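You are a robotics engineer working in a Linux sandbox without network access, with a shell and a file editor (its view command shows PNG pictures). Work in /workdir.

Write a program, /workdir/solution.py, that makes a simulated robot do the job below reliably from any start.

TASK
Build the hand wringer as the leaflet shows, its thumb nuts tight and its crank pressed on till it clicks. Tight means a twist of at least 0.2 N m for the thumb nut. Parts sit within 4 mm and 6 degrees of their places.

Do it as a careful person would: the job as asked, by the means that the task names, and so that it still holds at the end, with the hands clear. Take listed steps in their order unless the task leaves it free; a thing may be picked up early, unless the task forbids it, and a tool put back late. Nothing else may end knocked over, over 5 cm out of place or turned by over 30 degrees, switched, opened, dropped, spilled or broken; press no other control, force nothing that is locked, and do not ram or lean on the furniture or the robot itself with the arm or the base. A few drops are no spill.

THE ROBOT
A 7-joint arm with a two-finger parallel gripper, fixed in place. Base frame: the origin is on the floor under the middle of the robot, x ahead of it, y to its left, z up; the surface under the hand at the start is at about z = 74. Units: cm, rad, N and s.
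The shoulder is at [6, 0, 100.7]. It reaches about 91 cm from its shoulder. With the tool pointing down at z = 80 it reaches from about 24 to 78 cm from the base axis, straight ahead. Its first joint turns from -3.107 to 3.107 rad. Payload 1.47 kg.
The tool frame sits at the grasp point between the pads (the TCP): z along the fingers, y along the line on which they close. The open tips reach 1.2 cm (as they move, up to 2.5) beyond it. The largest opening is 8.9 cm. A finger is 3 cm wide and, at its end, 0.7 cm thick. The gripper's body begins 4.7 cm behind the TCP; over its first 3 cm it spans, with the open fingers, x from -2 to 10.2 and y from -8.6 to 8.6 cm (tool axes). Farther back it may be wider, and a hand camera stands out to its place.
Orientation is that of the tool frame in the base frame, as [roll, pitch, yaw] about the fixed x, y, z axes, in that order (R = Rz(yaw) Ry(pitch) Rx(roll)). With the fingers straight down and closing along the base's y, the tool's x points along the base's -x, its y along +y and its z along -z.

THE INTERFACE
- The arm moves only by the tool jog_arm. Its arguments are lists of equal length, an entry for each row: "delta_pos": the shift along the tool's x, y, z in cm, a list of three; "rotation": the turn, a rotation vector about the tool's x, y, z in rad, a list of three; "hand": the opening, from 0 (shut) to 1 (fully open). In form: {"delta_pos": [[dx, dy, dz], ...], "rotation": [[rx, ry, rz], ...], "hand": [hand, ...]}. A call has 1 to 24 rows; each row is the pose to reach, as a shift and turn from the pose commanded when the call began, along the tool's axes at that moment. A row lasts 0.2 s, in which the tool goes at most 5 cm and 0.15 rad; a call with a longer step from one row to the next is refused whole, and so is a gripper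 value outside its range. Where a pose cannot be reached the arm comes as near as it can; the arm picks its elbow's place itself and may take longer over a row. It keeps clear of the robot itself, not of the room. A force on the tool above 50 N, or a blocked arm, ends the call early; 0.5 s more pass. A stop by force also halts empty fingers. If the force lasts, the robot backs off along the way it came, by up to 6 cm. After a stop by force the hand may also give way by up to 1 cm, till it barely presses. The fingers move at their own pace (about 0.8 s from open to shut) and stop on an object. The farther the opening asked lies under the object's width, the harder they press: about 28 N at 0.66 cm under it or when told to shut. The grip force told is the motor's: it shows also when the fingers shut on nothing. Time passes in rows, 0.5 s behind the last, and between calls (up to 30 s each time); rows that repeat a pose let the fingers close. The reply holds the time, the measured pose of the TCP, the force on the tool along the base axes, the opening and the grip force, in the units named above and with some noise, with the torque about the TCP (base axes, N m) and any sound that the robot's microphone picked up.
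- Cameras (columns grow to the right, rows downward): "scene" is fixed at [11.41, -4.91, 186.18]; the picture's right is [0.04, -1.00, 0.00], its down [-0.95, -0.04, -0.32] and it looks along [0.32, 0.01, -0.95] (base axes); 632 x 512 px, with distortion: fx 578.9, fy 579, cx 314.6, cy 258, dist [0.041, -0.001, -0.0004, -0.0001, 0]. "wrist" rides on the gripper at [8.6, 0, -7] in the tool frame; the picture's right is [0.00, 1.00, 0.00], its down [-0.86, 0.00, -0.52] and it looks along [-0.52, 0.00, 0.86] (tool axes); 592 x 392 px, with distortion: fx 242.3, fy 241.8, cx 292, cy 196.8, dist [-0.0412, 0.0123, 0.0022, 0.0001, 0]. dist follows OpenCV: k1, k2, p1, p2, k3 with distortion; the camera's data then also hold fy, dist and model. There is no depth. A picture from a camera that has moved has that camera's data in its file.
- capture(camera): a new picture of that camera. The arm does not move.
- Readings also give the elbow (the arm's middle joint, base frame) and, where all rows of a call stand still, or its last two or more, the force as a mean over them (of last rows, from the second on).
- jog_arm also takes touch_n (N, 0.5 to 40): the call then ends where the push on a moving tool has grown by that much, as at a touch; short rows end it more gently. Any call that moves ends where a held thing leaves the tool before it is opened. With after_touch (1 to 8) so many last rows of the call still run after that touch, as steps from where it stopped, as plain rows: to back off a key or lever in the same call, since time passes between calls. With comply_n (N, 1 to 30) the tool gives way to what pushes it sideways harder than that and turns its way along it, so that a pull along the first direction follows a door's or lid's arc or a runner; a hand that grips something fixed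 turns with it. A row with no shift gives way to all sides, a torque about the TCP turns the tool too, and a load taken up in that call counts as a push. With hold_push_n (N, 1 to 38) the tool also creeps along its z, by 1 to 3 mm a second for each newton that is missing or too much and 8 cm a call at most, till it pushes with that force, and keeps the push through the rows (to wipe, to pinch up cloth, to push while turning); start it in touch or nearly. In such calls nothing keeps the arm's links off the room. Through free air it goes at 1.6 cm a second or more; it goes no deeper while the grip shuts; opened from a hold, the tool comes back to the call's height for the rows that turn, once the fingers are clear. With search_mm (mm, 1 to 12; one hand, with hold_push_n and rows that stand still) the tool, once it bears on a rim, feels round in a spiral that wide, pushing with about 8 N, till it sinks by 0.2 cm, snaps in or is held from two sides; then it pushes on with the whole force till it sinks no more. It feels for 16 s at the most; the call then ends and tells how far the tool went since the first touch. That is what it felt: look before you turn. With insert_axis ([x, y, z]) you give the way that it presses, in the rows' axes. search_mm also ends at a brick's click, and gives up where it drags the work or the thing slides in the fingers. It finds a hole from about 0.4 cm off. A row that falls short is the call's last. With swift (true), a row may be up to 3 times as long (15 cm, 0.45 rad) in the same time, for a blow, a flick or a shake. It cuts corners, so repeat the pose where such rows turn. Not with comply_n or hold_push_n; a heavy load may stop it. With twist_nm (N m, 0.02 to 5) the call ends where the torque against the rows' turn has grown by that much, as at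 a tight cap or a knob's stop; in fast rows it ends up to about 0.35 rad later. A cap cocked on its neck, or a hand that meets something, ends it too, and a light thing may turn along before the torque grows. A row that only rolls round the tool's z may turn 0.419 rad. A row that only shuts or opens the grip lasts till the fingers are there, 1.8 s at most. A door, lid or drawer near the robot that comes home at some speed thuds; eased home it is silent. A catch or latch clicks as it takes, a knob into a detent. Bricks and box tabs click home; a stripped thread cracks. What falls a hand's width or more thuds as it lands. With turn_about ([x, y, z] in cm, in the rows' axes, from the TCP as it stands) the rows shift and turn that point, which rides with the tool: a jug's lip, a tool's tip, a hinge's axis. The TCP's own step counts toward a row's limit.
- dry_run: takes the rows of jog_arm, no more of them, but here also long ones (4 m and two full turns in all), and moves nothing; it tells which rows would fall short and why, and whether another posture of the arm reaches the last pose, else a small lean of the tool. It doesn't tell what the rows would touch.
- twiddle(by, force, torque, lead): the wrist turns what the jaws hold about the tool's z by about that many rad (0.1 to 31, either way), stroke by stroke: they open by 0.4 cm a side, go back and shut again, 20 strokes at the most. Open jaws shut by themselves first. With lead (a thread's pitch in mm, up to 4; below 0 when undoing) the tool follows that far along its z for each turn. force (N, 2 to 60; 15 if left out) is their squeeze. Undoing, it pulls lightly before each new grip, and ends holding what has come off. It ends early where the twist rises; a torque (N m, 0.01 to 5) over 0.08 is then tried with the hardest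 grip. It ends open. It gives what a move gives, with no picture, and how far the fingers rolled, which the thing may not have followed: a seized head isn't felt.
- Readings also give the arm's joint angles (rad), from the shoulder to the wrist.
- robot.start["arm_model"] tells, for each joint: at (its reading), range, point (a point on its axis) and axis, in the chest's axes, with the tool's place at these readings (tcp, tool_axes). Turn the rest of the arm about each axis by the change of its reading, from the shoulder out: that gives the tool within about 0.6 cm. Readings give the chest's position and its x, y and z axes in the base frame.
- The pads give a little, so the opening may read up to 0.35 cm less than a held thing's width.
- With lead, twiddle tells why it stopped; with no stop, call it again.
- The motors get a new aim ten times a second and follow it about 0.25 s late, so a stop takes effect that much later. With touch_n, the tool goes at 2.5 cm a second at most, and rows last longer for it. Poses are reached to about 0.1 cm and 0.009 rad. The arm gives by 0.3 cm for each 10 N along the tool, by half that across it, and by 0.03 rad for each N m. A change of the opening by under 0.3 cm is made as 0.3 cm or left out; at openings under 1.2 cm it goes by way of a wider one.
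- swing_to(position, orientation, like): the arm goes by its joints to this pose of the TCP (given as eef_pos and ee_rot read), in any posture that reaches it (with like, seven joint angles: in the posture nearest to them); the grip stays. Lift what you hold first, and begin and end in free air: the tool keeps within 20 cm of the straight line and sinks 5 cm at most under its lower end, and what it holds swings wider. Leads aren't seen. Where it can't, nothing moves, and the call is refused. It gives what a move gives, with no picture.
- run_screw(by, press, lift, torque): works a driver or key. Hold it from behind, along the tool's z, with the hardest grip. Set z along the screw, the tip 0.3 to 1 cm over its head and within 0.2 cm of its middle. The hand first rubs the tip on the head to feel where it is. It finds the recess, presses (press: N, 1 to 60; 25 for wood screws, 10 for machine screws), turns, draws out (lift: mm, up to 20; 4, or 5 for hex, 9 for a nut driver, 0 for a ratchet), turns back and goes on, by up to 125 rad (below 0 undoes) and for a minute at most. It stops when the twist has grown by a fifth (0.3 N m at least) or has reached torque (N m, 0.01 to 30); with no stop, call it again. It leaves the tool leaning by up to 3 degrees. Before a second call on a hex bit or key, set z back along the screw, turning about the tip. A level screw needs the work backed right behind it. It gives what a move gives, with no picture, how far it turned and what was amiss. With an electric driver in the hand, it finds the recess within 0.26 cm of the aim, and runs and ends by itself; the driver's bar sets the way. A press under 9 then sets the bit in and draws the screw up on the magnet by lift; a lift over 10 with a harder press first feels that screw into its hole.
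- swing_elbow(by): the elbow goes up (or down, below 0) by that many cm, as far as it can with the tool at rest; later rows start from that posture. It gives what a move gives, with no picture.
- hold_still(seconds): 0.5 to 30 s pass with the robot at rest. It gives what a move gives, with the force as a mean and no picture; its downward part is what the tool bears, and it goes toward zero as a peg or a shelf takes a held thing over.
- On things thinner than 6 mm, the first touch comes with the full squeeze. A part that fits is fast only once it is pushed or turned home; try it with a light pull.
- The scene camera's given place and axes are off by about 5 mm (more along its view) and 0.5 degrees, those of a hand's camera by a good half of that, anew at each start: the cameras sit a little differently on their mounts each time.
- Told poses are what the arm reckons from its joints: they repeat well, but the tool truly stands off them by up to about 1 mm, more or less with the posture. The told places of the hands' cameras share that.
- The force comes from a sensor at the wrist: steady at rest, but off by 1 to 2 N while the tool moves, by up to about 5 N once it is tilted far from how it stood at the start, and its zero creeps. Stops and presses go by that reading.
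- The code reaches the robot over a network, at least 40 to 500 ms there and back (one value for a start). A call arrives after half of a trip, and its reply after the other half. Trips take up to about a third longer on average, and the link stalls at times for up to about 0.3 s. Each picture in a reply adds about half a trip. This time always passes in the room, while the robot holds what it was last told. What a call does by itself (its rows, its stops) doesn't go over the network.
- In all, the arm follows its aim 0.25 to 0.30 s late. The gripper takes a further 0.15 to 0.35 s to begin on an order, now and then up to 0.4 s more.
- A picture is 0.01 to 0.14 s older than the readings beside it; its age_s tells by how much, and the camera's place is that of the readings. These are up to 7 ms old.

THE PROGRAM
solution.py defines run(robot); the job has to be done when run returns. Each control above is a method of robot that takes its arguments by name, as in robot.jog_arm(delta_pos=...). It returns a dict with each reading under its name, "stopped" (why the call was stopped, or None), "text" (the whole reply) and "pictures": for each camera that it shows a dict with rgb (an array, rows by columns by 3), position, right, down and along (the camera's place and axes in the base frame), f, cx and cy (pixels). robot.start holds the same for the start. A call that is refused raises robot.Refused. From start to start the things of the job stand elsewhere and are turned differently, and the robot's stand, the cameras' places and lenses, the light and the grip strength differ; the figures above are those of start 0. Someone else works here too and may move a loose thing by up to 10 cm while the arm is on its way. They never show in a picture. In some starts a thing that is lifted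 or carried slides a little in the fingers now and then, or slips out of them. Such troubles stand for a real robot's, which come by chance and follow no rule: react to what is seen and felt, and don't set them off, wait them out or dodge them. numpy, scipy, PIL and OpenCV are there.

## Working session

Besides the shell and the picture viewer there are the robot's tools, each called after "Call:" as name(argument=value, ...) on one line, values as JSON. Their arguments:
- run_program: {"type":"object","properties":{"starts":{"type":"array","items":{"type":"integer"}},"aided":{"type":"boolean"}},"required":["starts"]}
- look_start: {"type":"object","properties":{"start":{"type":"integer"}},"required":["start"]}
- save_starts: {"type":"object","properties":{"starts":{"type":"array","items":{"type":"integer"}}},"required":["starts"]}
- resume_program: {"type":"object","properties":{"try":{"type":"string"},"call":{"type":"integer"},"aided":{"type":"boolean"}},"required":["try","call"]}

Start 0 reads:
time: 0.0
eef_pos: [44.45, -12.93, 99.91]
ee_rot: [-3.142, 0.0, 3.142]
ft_force: [0.0, 0.0, 0.0]
moment: [0.0, 0.0, 0.0]
grip_width: 8.88
gripper_force: 0.2
joint angles: [-1.836, -0.852, 1.129, 2.135, 0.752, 1.492, 2.18]
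elbow: [15.99, 18.6, 121.69]
chest position: [-0.02, 0.01, 100.7]
chest axes: [[1.0, -0.0004, 0.0], [0.0004, 1.0, 0.0], [0.0, 0.0, 1.0]]
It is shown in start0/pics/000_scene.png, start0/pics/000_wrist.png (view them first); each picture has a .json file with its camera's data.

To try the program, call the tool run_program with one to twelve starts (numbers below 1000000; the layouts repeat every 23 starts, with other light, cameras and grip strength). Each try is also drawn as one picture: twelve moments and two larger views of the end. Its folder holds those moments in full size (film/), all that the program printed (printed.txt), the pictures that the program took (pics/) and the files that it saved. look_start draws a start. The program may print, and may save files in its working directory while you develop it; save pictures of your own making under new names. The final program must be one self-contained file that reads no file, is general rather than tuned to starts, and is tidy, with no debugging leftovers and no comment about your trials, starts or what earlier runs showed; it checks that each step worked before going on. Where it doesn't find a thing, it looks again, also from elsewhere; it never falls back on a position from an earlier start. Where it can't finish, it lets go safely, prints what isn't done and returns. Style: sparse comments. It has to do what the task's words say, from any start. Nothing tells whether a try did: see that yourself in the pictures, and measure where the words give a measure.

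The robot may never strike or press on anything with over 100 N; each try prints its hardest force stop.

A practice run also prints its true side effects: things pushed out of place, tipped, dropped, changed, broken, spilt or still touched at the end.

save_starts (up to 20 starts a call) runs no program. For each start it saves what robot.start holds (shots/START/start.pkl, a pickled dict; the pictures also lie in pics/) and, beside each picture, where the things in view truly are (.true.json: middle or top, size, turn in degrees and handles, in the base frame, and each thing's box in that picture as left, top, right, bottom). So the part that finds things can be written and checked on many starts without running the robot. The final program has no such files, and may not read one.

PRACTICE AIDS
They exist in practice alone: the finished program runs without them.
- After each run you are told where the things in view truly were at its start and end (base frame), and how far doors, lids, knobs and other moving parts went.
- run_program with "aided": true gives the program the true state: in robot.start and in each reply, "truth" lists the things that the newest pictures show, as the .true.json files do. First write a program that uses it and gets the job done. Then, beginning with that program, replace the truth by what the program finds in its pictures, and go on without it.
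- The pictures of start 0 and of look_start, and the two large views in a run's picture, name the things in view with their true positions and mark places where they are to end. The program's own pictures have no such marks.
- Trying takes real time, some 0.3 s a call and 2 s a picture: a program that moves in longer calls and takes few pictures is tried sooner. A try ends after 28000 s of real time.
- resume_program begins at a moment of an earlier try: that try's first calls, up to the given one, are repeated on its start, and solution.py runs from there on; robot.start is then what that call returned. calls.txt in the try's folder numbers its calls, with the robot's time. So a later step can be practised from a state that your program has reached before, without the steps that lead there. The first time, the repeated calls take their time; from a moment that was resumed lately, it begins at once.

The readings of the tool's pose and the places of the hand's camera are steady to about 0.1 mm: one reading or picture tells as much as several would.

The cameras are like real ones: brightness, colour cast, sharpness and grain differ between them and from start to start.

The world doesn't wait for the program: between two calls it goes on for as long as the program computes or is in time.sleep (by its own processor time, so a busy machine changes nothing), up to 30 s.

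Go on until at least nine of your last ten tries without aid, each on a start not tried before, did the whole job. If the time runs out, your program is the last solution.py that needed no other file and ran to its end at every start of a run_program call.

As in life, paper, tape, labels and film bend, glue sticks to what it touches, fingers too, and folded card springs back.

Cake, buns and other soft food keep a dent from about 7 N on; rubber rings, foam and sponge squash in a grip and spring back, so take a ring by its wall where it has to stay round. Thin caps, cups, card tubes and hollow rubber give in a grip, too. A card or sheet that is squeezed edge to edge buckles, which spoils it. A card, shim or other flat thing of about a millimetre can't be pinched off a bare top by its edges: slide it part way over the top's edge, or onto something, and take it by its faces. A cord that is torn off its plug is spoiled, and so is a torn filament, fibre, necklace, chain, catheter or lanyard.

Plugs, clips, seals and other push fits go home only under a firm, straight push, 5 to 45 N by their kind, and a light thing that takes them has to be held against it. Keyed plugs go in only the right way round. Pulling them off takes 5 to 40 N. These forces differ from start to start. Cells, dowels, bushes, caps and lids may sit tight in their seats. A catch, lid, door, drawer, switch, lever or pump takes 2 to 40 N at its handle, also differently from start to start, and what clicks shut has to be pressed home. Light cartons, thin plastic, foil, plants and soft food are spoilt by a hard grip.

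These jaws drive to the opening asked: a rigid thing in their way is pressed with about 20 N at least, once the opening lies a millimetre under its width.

```bash
cd /workdir && ls -laR . | head -50 && cat start0/pics/*.json && nproc && free -g && python3 -c "import cv2, scipy, numpy; print(cv2.__version__, scipy.__version__, numpy.__version__)"
```

```text
.:
total 16
drwxr-xr-x  4 agent agent 4096 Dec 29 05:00 .
drwxr-xr-x 22 root  root  4096 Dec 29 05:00 ..
drwxr-xr-x  2 agent agent 4096 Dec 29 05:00 pics
drwxr-xr-x  3 agent agent 4096 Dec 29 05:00 start0

./pics:
total 8
drwxr-xr-x 2 agent agent 4096 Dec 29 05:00 .
drwxr-xr-x 4 agent agent 4096 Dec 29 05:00 ..

./start0:
total 12
drwxr-xr-x 3 agent agent 4096 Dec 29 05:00 .
drwxr-xr-x 4 agent agent 4096 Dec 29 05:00 ..
drwxr-xr-x 2 agent agent 4096 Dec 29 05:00 pics

./start0/pics:
total 804
drwxr-xr-x 2 agent agent   4096 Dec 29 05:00 .
drwxr-xr-x 3 agent agent   4096 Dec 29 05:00 ..
-rw-r--r-- 1 agent agent    274 Jan  1  1970 000_scene.json
-rw-r--r-- 1 agent agent 467407 Jan  1  1970 000_scene.png
-rw-r--r-- 1 agent agent    271 Jan  1  1970 000_wrist.json
-rw-r--r-- 1 agent agent 332437 Jan  1  1970 000_wrist.png
{"position": [11.41, -4.91, 186.18], "right": [0.0398, -0.9992, 0.0], "down": [-0.9455, -0.0377, -0.3234], "along": [0.3231, 0.0129, -0.9463], "f": 578.9, "cx": 314.6, "cy": 258.0, "fy": 579.0, "dist": [0.041, -0.001, -0.0004, -0.0001, 0], "model": "radial", "age_s": 0.042}{"position": [35.91, -13.05, 106.85], "right": [0.0005, 1.0, 0.0002], "down": [0.8554, -0.0006, 0.518], "along": [0.518, -0.0001, -0.8554], "f": 242.3, "cx": 292.0, "cy": 196.8, "fy": 241.8, "dist": [-0.0412, 0.0123, 0.0022, 0.0001, 0], "model": "radial", "age_s": 0.041}2
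               total        used        free      shared  buff/cache   available
Mem:               3           0           3           0           0           3
Swap:              0           0           0
4.12.0 1.16.1 2.3.5
```

View /workdir/start0/pics/000_scene.png

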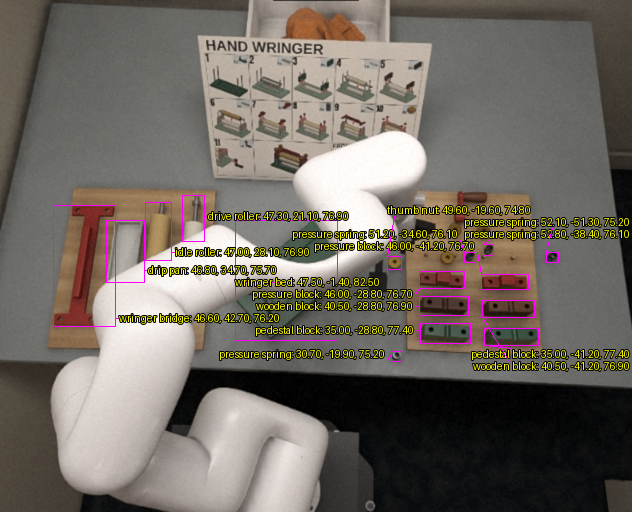

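View /workdir/start0/pics/000_wrist.png

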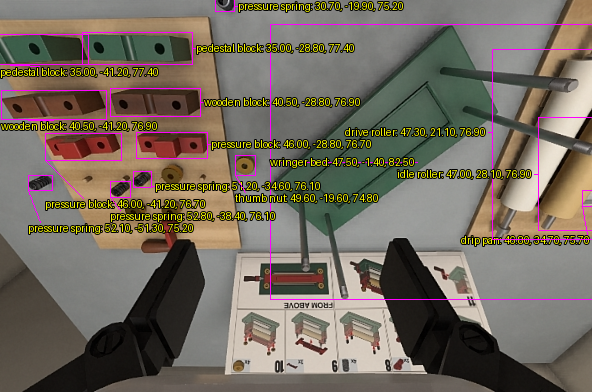

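Call:
save_starts(starts=[0,1,2,3,4,5,6,7,8,9,10,11])

```text
shots/0: start.pkl, pics/000_scene.true.json, pics/000_wrist.true.json
shots/1: start.pkl, pics/000_scene.true.json, pics/000_wrist.true.json
shots/2: start.pkl, pics/000_scene.true.json, pics/000_wrist.true.json
shots/3: start.pkl, pics/000_scene.true.json, pics/000_wrist.true.json
shots/4: start.pkl, pics/000_scene.true.json, pics/000_wrist.true.json
shots/5: start.pkl, pics/000_scene.true.json, pics/000_wrist.true.json
shots/6: start.pkl, pics/000_scene.true.json, pics/000_wrist.true.json
shots/7: start.pkl, pics/000_scene.true.json, pics/000_wrist.true.json
shots/8: start.pkl, pics/000_scene.true.json, pics/000_wrist.true.json
shots/9: start.pkl, pics/000_scene.true.json, pics/000_wrist.true.json
shots/10: start.pkl, pics/000_scene.true.json, pics/000_wrist.true.json
shots/11: start.pkl, pics/000_scene.true.json, pics/000_wrist.true.json
```

Call:
look_start(start=1)

```text
time: 0.0
eef_pos: [45.85, -6.51, 107.35]
ee_rot: [-3.14, 0.0, -3.14]
ft_force: [0.0, 0.0, 0.0]
moment: [0.0, 0.0, 0.0]
grip_width: 8.89
gripper_force: 0.1
joint angles: [-1.663, -0.771, 1.03, 1.953, 0.641, 1.635, 2.4]
elbow: [12.19, 18.0, 123.61]
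chest position: [-0.01, 0.01, 100.71]
chest axes: [[1.0, 0.0002, 0.0], [-0.0002, 1.0, 0.0], [0.0, 0.0, 1.0]]
pictures: runs/002_start1/pics/000_scene.png, runs/002_start1/pics/000_wrist.png
```

```bash
cd /workdir && ls -R shots/0 runs; cat shots/0/pics/000_scene.true.json; echo; cat shots/0/pics/000_wrist.true.json; python3 -c "
import pickle
d=pickle.load(open('shots/0/start.pkl','rb'))
for k,v in d.items():
    if k=='pictures':
        for c,p in v.items(): print(c,{a:(b if a!='rgb' else b.shape) for a,b in p.items()})
    else: print(k,':',v)
"
```

```text
runs:
002_start1

runs/002_start1:
pics

runs/002_start1/pics:
000_scene.json
000_scene.png
000_wrist.json
000_wrist.png

shots/0:
pics
start.pkl

shots/0/pics:
000_scene.json
000_scene.png
000_scene.true.json
000_wrist.json
000_wrist.png
000_wrist.true.json
{"time_s": 0.0, "things": [{"name": "wringer bed", "centre": [47.5, -1.4, 82.5], "size": [29.0, 13.0, 17.1], "yaw": 135.0, "tilt": 0, "foot_top_z": [74.0, 91.1], "box": [235, 220, 337, 340]}, {"name": "drip pan", "centre": [46.8, 34.7, 75.7], "size": [18.0, 5.6, 1.6], "yaw": 1.0, "tilt": 0, "foot_top_z": [74.9, 76.5], "box": [106, 220, 144, 282]}, {"name": "pedestal block", "centre": [35.0, -28.8, 77.4], "size": [2.2, 8.2, 5.0], "yaw": -2.0, "tilt": 0, "foot_top_z": [74.9, 79.9], "box": [420, 323, 470, 343]}, {"name": "wooden block", "centre": [40.5, -28.8, 76.9], "size": [2.2, 8.2, 4.1], "yaw": -2.0, "tilt": 0, "foot_top_z": [74.9, 79.0], "box": [419, 296, 468, 315]}, {"name": "pressure block", "centre": [46.0, -28.8, 76.7], "size": [2.2, 8.2, 3.6], "yaw": -2.0, "tilt": 0, "foot_top_z": [74.9, 78.5], "box": [419, 271, 464, 288]}, {"name": "pedestal block", "centre": [35.0, -41.2, 77.4], "size": [2.2, 8.2, 5.0], "yaw": 2.0, "tilt": 0, "foot_top_z": [74.9, 79.9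], "box": [484, 328, 538, 345]}, {"name": "wooden block", "centre": [40.5, -41.2, 76.9], "size": [2.2, 8.2, 4.1], "yaw": 2.0, "tilt": 0, "foot_top_z": [74.9, 79.0], "box": [482, 300, 534, 317]}, {"name": "pressure block", "centre": [46.0, -41.2, 76.7], "size": [2.2, 8.2, 3.6], "yaw": 2.0, "tilt": 0, "foot_top_z": [74.9, 78.5], "box": [481, 274, 528, 289]}, {"name": "drive roller", "centre": [47.3, 21.1, 76.9], "size": [4.0, 4.0, 29.3], "yaw": -89.0, "tilt": 90, "foot_top_z": [74.8, 79.0], "box": [182, 195, 204, 241]}, {"name": "idle roller", "centre": [47.0, 28.1, 76.9], "size": [4.0, 4.0, 26.0], "yaw": -89.0, "tilt": 90, "foot_top_z": [74.8, 79.0], "box": [145, 202, 171, 260]}, {"name": "wringer bridge", "centre": [46.6, 42.7, 76.2], "size": [25.2, 8.4, 2.6], "yaw": 1.0, "tilt": 0, "foot_top_z": [74.9, 77.5], "box": [53, 205, 115, 326]}, {"name": "pressure spring", "centre": [30.7, -19.9, 75.2], "size": [1.4, 1.4, 2.4], "yaw": 59.0, "tilt": 0, "foot_top_z": [74.0, 76.4], "box": [391, 351, 401, 361]}, {"name": "pressure spring", "centre": [52.8, -38.4, 76.1], "size": [1.4, 1.4, 2.4], "yaw": -160.0, "tilt": 0, "foot_top_z": [74.9, 77.3], "box": [483, 244, 493, 255]}, {"name": "pressure spring", "centre": [51.2, -34.6, 76.1], "size": [1.4, 1.4, 2.4], "yaw": 170.0, "tilt": 0, "foot_top_z": [74.9, 77.3], "box": [464, 252, 475, 262]}, {"name": "pressure spring", "centre": [52.1, -51.3, 75.2], "size": [1.4, 1.4, 2.4], "yaw": -67.0, "tilt": 0, "foot_top_z": [74.0, 76.4], "box": [546, 252, 558, 262]}, {"name": "thumb nut", "centre": [49.6, -19.6, 74.8], "size": [2.6, 2.6, 1.6], "yaw": -103.0, "tilt": 0, "foot_top_z": [74.0, 75.6], "box": [387, 256, 401, 269]}]}
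{"time_s": 0.0, "things": [{"name": "wringer bed", "centre": [47.5, -1.4, 82.5], "size": [29.0, 13.0, 17.1], "yaw": 135.0, "tilt": 0, "foot_top_z": [74.0, 91.1], "box": [270, 24, 594, 299]}, {"name": "drip pan", "centre": [46.8, 34.7, 75.7], "size": [18.0, 5.6, 1.6], "yaw": 1.0, "tilt": 0, "foot_top_z": [74.9, 76.5], "box": [582, 190, 593, 206]}, {"name": "pedestal block", "centre": [35.0, -28.8, 77.4], "size": [2.2, 8.2, 5.0], "yaw": -2.0, "tilt": 0, "foot_top_z": [74.9, 79.9], "box": [82, 32, 192, 64]}, {"name": "wooden block", "centre": [40.5, -28.8, 76.9], "size": [2.2, 8.2, 4.1], "yaw": -2.0, "tilt": 0, "foot_top_z": [74.9, 79.0], "box": [110, 88, 200, 116]}, {"name": "pressure block", "centre": [46.0, -28.8, 76.7], "size": [2.2, 8.2, 3.6], "yaw": -2.0, "tilt": 0, "foot_top_z": [74.9, 78.5], "box": [136, 132, 207, 158]}, {"name": "pedestal block", "centre": [35.0, -41.2, 77.4], "size": [2.2, 8.2, 5.0], "yaw": 2.0, "tilt": 0, "foot_top_z": [74.9, 79.9], "box": [-9, 34, 88, 64]}, {"name": "wooden block", "centre": [40.5, -41.2, 76.9], "size": [2.2, 8.2, 4.1], "yaw": 2.0, "tilt": 0, "foot_top_z": [74.9, 79.0], "box": [1, 90, 106, 119]}, {"name": "pressure block", "centre": [46.0, -41.2, 76.7], "size": [2.2, 8.2, 3.6], "yaw": 2.0, "tilt": 0, "foot_top_z": [74.9, 78.5], "box": [45, 133, 121, 160]}, {"name": "drive roller", "centre": [47.3, 21.1, 76.9], "size": [4.0, 4.0, 29.3], "yaw": -89.0, "tilt": 90, "foot_top_z": [74.8, 79.0], "box": [492, 49, 593, 239]}, {"name": "idle roller", "centre": [47.0, 28.1, 76.9], "size": [4.0, 4.0, 26.0], "yaw": -89.0, "tilt": 90, "foot_top_z": [74.8, 79.0], "box": [538, 117, 593, 230]}, {"name": "wringer bridge", "centre": [46.6, 42.7, 76.2], "size": [25.2, 8.4, 2.6], "yaw": 1.0, "tilt": 0, "foot_top_z": [74.9, 77.5]}, {"name": "pressure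 spring", "centre": [30.7, -19.9, 75.2], "size": [1.4, 1.4, 2.4], "yaw": 59.0, "tilt": 0, "foot_top_z": [74.0, 76.4], "box": [215, -3, 234, 11]}, {"name": "pressure spring", "centre": [52.8, -38.4, 76.1], "size": [1.4, 1.4, 2.4], "yaw": -160.0, "tilt": 0, "foot_top_z": [74.9, 77.3], "box": [110, 181, 130, 197]}, {"name": "pressure spring", "centre": [51.2, -34.6, 76.1], "size": [1.4, 1.4, 2.4], "yaw": 170.0, "tilt": 0, "foot_top_z": [74.9, 77.3], "box": [133, 171, 151, 187]}, {"name": "pressure spring", "centre": [52.1, -51.3, 75.2], "size": [1.4, 1.4, 2.4], "yaw": -67.0, "tilt": 0, "foot_top_z": [74.0, 76.4], "box": [28, 175, 52, 190]}, {"name": "thumb nut", "centre": [49.6, -19.6, 74.8], "size": [2.6, 2.6, 1.6], "yaw": -103.0, "tilt": 0, "foot_top_z": [74.0, 75.6], "box": [235, 155, 255, 175]}]}stopped : None
text : time: 0.0
eef_pos: [44.45, -12.93, 99.91]
ee_rot: [-3.142, 0.0, 3.142]
ft_force: [0.0, 0.0, 0.0]
moment: [0.0, 0.0, 0.0]
grip_width: 8.88
gripper_force: 0.2
joint angles: [-1.836, -0.852, 1.129, 2.135, 0.752, 1.492, 2.18]
elbow: [15.99, 18.6, 121.69]
chest position: [-0.02, 0.01, 100.7]
chest axes: [[1.0, -0.0004, 0.0], [0.0004, 1.0, 0.0], [0.0, 0.0, 1.0]]
time : 0.0
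eef_pos : [44.45, -12.93, 99.91]
ee_rot : [-3.142, 0.0, 3.142]
ft_force : [0.0, 0.0, 0.0]
moment : [0.0, 0.0, 0.0]
grip_width : 8.88
gripper_force : 0.2
joint angles : [-1.836, -0.852, 1.129, 2.135, 0.752, 1.492, 2.18]
elbow : [15.99, 18.6, 121.69]
chest position : [-0.02, 0.01, 100.7]
chest axes : [[1.0, -0.0004, 0.0], [0.0004, 1.0, 0.0], [0.0, 0.0, 1.0]]
scene {'position': array([ 11.41,  -4.91, 186.18]), 'right': array([ 0.0398, -0.9992,  0.    ]), 'down': array([-0.9455, -0.0377, -0.3234]), 'along': array([ 0.3231,  0.0129, -0.9463]), 'f': 578.9, 'cx': 314.6, 'cy': 258.0, 'fy': 579.0, 'dist': array([ 0.041 , -0.001 , -0.0004, -0.0001,  0.    ]), 'model': 'radial', 'age_s': 0.042, 'rgb': (512, 632, 3)}
wrist {'position': array([ 35.91, -13.05, 106.85]), 'right': array([5.e-04, 1.e+00, 2.e-04]), 'down': array([ 8.554e-01, -6.000e-04,  5.180e-01]), 'along': array([ 5.180e-01, -1.000e-04, -8.554e-01]), 'f': 242.3, 'cx': 292.0, 'cy': 196.8, 'fy': 241.8, 'dist': array([-0.0412,  0.0123,  0.0022,  0.0001,  0.    ]), 'model': 'radial', 'age_s': 0.041, 'rgb': (392, 592, 3)}
arm_model : {'at': [-1.83539, -0.85242, 1.12993, 2.13367, 0.75171, 1.49156, 2.18009], 'range': [[-3.05433, 3.05433], [-2.02458, 2.05949], [-3.05433, 3.05433], [-0.05236, 3.15905], [-3.05433, 3.05433], [-1.65806, 3.10669], [-3.05433, 3.05433]], 'point': [[6.0, 0.0, 0.0], [6.0, 0.0, 0.0], [11.77, 21.29, 19.28], [15.97, 18.63, 20.97], [40.12, -6.69, 23.89], [40.12, -6.69, 23.89], [44.47, -12.92, 14.18]], 'axis': [[0.0, 0.0, 1.0], [0.9652, -0.2616, 0.0], [0.1969, 0.7267, 0.6581], [0.5675, 0.4629, -0.6809], [0.571, -0.8171, -0.0795], [0.8197, 0.5728, -0.0004], [-0.0005, 0.0001, -1.0]], 'slides': [False, False, False, False, False, False, False], 'tcp': [44.46, -12.92, -0.8], 'tool_axes': [[-1.0, -0.0007, 0.0005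], [-0.0007, 1.0, 0.0001], [-0.0005, 0.0001, -1.0]]}
```

View /workdir/runs/002_start1/pics/000_scene.png

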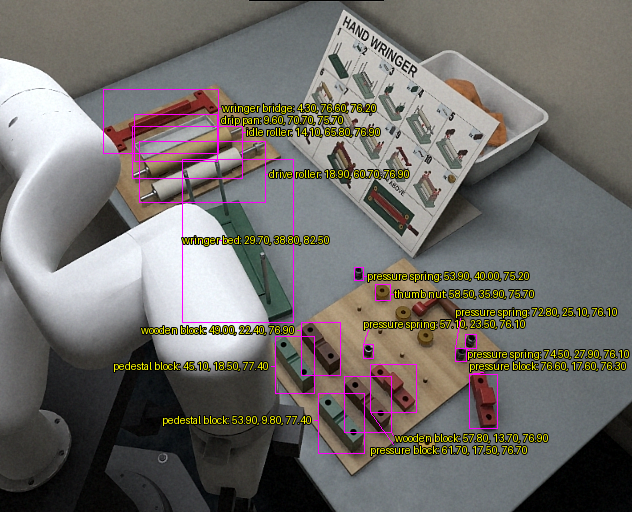

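Call:
save_starts(starts=[12,13,14,15,16,17,18,19,20,21,22])

```text
shots/12: start.pkl, pics/000_scene.true.json, pics/000_wrist.true.json
shots/13: start.pkl, pics/000_scene.true.json, pics/000_wrist.true.json
shots/14: start.pkl, pics/000_scene.true.json, pics/000_wrist.true.json
shots/15: start.pkl, pics/000_scene.true.json, pics/000_wrist.true.json
shots/16: start.pkl, pics/000_scene.true.json, pics/000_wrist.true.json
shots/17: start.pkl, pics/000_scene.true.json, pics/000_wrist.true.json
shots/18: start.pkl, pics/000_scene.true.json, pics/000_wrist.true.json
shots/19: start.pkl, pics/000_scene.true.json, pics/000_wrist.true.json
shots/20: start.pkl, pics/000_scene.true.json, pics/000_wrist.true.json
shots/21: start.pkl, pics/000_scene.true.json, pics/000_wrist.true.json
shots/22: start.pkl, pics/000_scene.true.json, pics/000_wrist.true.json
```

```bash
cd /workdir && mkdir -p tmp && python3 -c "
import pickle, numpy as np, cv2, json
for g in range(4):
    ims=[]
    for s in range(g*6,g*6+6):
        try: d=pickle.load(open(f'shots/{s}/start.pkl','rb'))
        except Exception: ims.append(np.zeros((512,632,3),np.uint8)); continue
        im=d['pictures']['scene']['rgb'][:,:,::-1].copy()
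        p=d['pictures']['scene']; w=d['pictures']['wrist']
        print(s,im.shape,p['position'],p['along'],p['f'],d['eef_pos'],d['ee_rot'],w['rgb'].shape,w['f'],w['position'])
        im=cv2.resize(im,(632,512))
        cv2.putText(im,str(s),(5,30),0,1,(0,255,255),2)
        ims.append(im)
    cv2.imwrite(f'tmp/sheet{g}.png',np.vstack([np.hstack(ims[:3]),np.hstack(ims[3:])]))
"
```

```text
0 (512, 632, 3) [ 11.41  -4.91 186.18] [ 0.3231  0.0129 -0.9463] 578.9 [44.45, -12.93, 99.91] [-3.142, 0.0, 3.142] (392, 592, 3) 242.3 [ 35.91 -13.05 106.85]
1 (512, 632, 3) [ 55.87 -24.12 168.44] [-0.082   0.5809 -0.8098] 592.2 [45.85, -6.51, 107.35] [-3.14, 0.0, -3.14] (392, 592, 3) 242.3 [ 37.14  -6.58 114.31]
2 (512, 632, 3) [ 55.67 -31.81 163.59] [-0.1522  0.5904 -0.7926] 507.5 [9.7, 51.78, 107.7] [3.142, 0.0, 3.141] (392, 592, 3) 242.3 [  1.12  51.82 114.66]
3 (512, 632, 3) [ -7.99 -55.04 148.57] [ 0.5021  0.5457 -0.6709] 598.7 [46.27, 1.16, 99.62] [3.138, 0.0, 3.14] (392, 592, 3) 242.3 [ 37.64   1.08 106.61]
4 (512, 632, 3) [ 24.57  11.08 188.38] [ 0.1024  0.2394 -0.9655] 530.0 [31.38, 34.79, 108.19] [-3.142, 0.0, 3.141] (392, 592, 3) 242.3 [ 22.7   34.68 115.17]
5 (512, 632, 3) [ 72.11 -38.39 154.55] [-0.1667  0.6596 -0.7329] 514.7 [45.7, -7.68, 102.17] [-3.14, 0.0, -3.138] (392, 592, 3) 242.3 [ 37.15  -7.61 109.14]
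6 (512, 632, 3) [ 65.28 -43.19 197.14] [-0.1555  0.5163 -0.8422] 682.4 [45.8, 6.24, 103.93] [3.14, -0.004, 3.14] (392, 592, 3) 242.3 [ 37.12   6.24 110.93]
7 (512, 632, 3) [ 50.59 -49.35 191.08] [-0.0425  0.6293 -0.776 ] 682.4 [46.59, 26.06, 100.48] [-3.142, 0.0, 3.141] (392, 592, 3) 242.3 [ 37.87  26.12 107.44]
8 (512, 632, 3) [ 21.15 -60.86 163.17] [ 0.2158  0.5262 -0.8225] 535.3 [46.13, 26.82, 102.5] [3.141, 0.0, -3.141] (392, 592, 3) 242.3 [ 37.61  26.77 109.48]
9 (512, 632, 3) [ -2.5  -56.01 153.37] [ 0.5084  0.4974 -0.7029] 613.1 [38.49, 14.09, 109.75] [3.14, 0.002, -3.141] (392, 592, 3) 242.3 [ 29.92  14.19 116.71]
10 (512, 632, 3) [ 44.15 -54.67 192.6 ] [-0.0397  0.6073 -0.7935] 682.4 [50.22, 1.39, 99.06] [3.141, 0.0, -3.138] (392, 592, 3) 242.3 [ 41.6    1.42 106.05]
11 (512, 632, 3) [-16.39 -48.01 146.74] [ 0.6308  0.4548 -0.6287] 682.4 [37.47, -34.99, 106.16] [-3.141, 0.002, -3.142] (392, 592, 3) 242.3 [ 28.87 -34.89 113.11]
12 (512, 632, 3) [ 48.9  -25.82 162.77] [-0.0568  0.6094 -0.7908] 533.7 [11.99, 48.56, 101.18] [3.142, 0.0, -3.141] (392, 592, 3) 242.3 [  3.3   48.58 108.15]
13 (512, 632, 3) [ 57.68 -38.61 151.59] [-0.1555  0.6899 -0.707 ] 593.2 [36.7, 13.63, 108.7] [3.141, 0.0, -3.14] (392, 592, 3) 242.3 [ 27.99  13.61 115.65]
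14 (512, 632, 3) [ 55.18 -38.19 145.14] [-0.1082  0.7337 -0.6708] 650.5 [46.41, 26.41, 101.15] [3.141, 0.002, -3.142] (392, 592, 3) 242.3 [ 37.85  26.44 108.11]
15 (512, 632, 3) [ 11.02 -74.75 147.78] [ 0.3174  0.6557 -0.6851] 512.5 [42.11, -19.23, 105.16] [-3.14, 0.0, -3.141] (392, 592, 3) 242.3 [ 33.55 -19.31 112.12]
16 (512, 632, 3) [ 55.47 -26.99 160.83] [-0.034   0.617  -0.7862] 547.9 [34.05, 11.39, 105.33] [-3.141, 0.002, -3.141] (392, 592, 3) 242.3 [ 25.42  11.49 112.27]
17 (512, 632, 3) [ 52.53 -33.14 160.8 ] [-0.1319  0.624  -0.7702] 575.7 [44.62, 4.18, 100.47] [-3.141, 0.002, -3.142] (392, 592, 3) 242.3 [ 36.09   4.21 107.42]
18 (512, 632, 3) [  5.83 -77.06 197.17] [ 0.254   0.4938 -0.8316] 682.4 [28.42, -23.13, 108.07] [3.142, 0.0, -3.142] (392, 592, 3) 242.3 [ 19.7  -23.11 115.06]
19 (512, 632, 3) [ 36.47 -29.07 155.39] [ 0.0318  0.6975 -0.7159] 651.9 [13.5, 35.13, 100.74] [-3.142, 0.0, 3.14] (392, 592, 3) 242.3 [  4.79  35.23 107.71]
20 (512, 632, 3) [ 54.25 -41.07 155.78] [-0.0487  0.6926 -0.7197] 657.2 [38.66, 6.08, 109.32] [3.141, 0.0, 3.142] (392, 592, 3) 242.3 [ 30.1    5.97 116.3 ]
21 (512, 632, 3) [ 61.57 -20.67 167.37] [-0.1898  0.5229 -0.831 ] 538.3 [50.24, -4.24, 108.39] [-3.14, -0.002, 3.141] (392, 592, 3) 242.3 [ 41.74  -4.18 115.37]
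22 (512, 632, 3) [ -3.45  38.51 184.84] [ 0.3152  0.0066 -0.949 ] 559.8 [44.68, 12.06, 102.78] [3.14, 0.0, 3.142] (392, 592, 3) 242.3 [ 36.13  12.02 109.73]
```

```bash
cd /workdir && python3 -c "
import pickle, numpy as np, cv2, json
for g in range(4):
    ims=[]
    for s in range(g*6,g*6+6):
        try: d=pickle.load(open(f'shots/{s}/start.pkl','rb'))
        except Exception: ims.append(np.zeros((512,632,3),np.uint8)); continue
        im=d['pictures']['scene']['rgb'][:,:,::-1].copy()
        cv2.putText(im,str(s),(5,30),0,1,(0,255,255),2)
        ims.append(im)
    cv2.imwrite(f'tmp/sheet{g}.png',np.vstack([np.hstack(ims[:3]),np.hstack(ims[3:])]))
"
```

```text
(no output)
```

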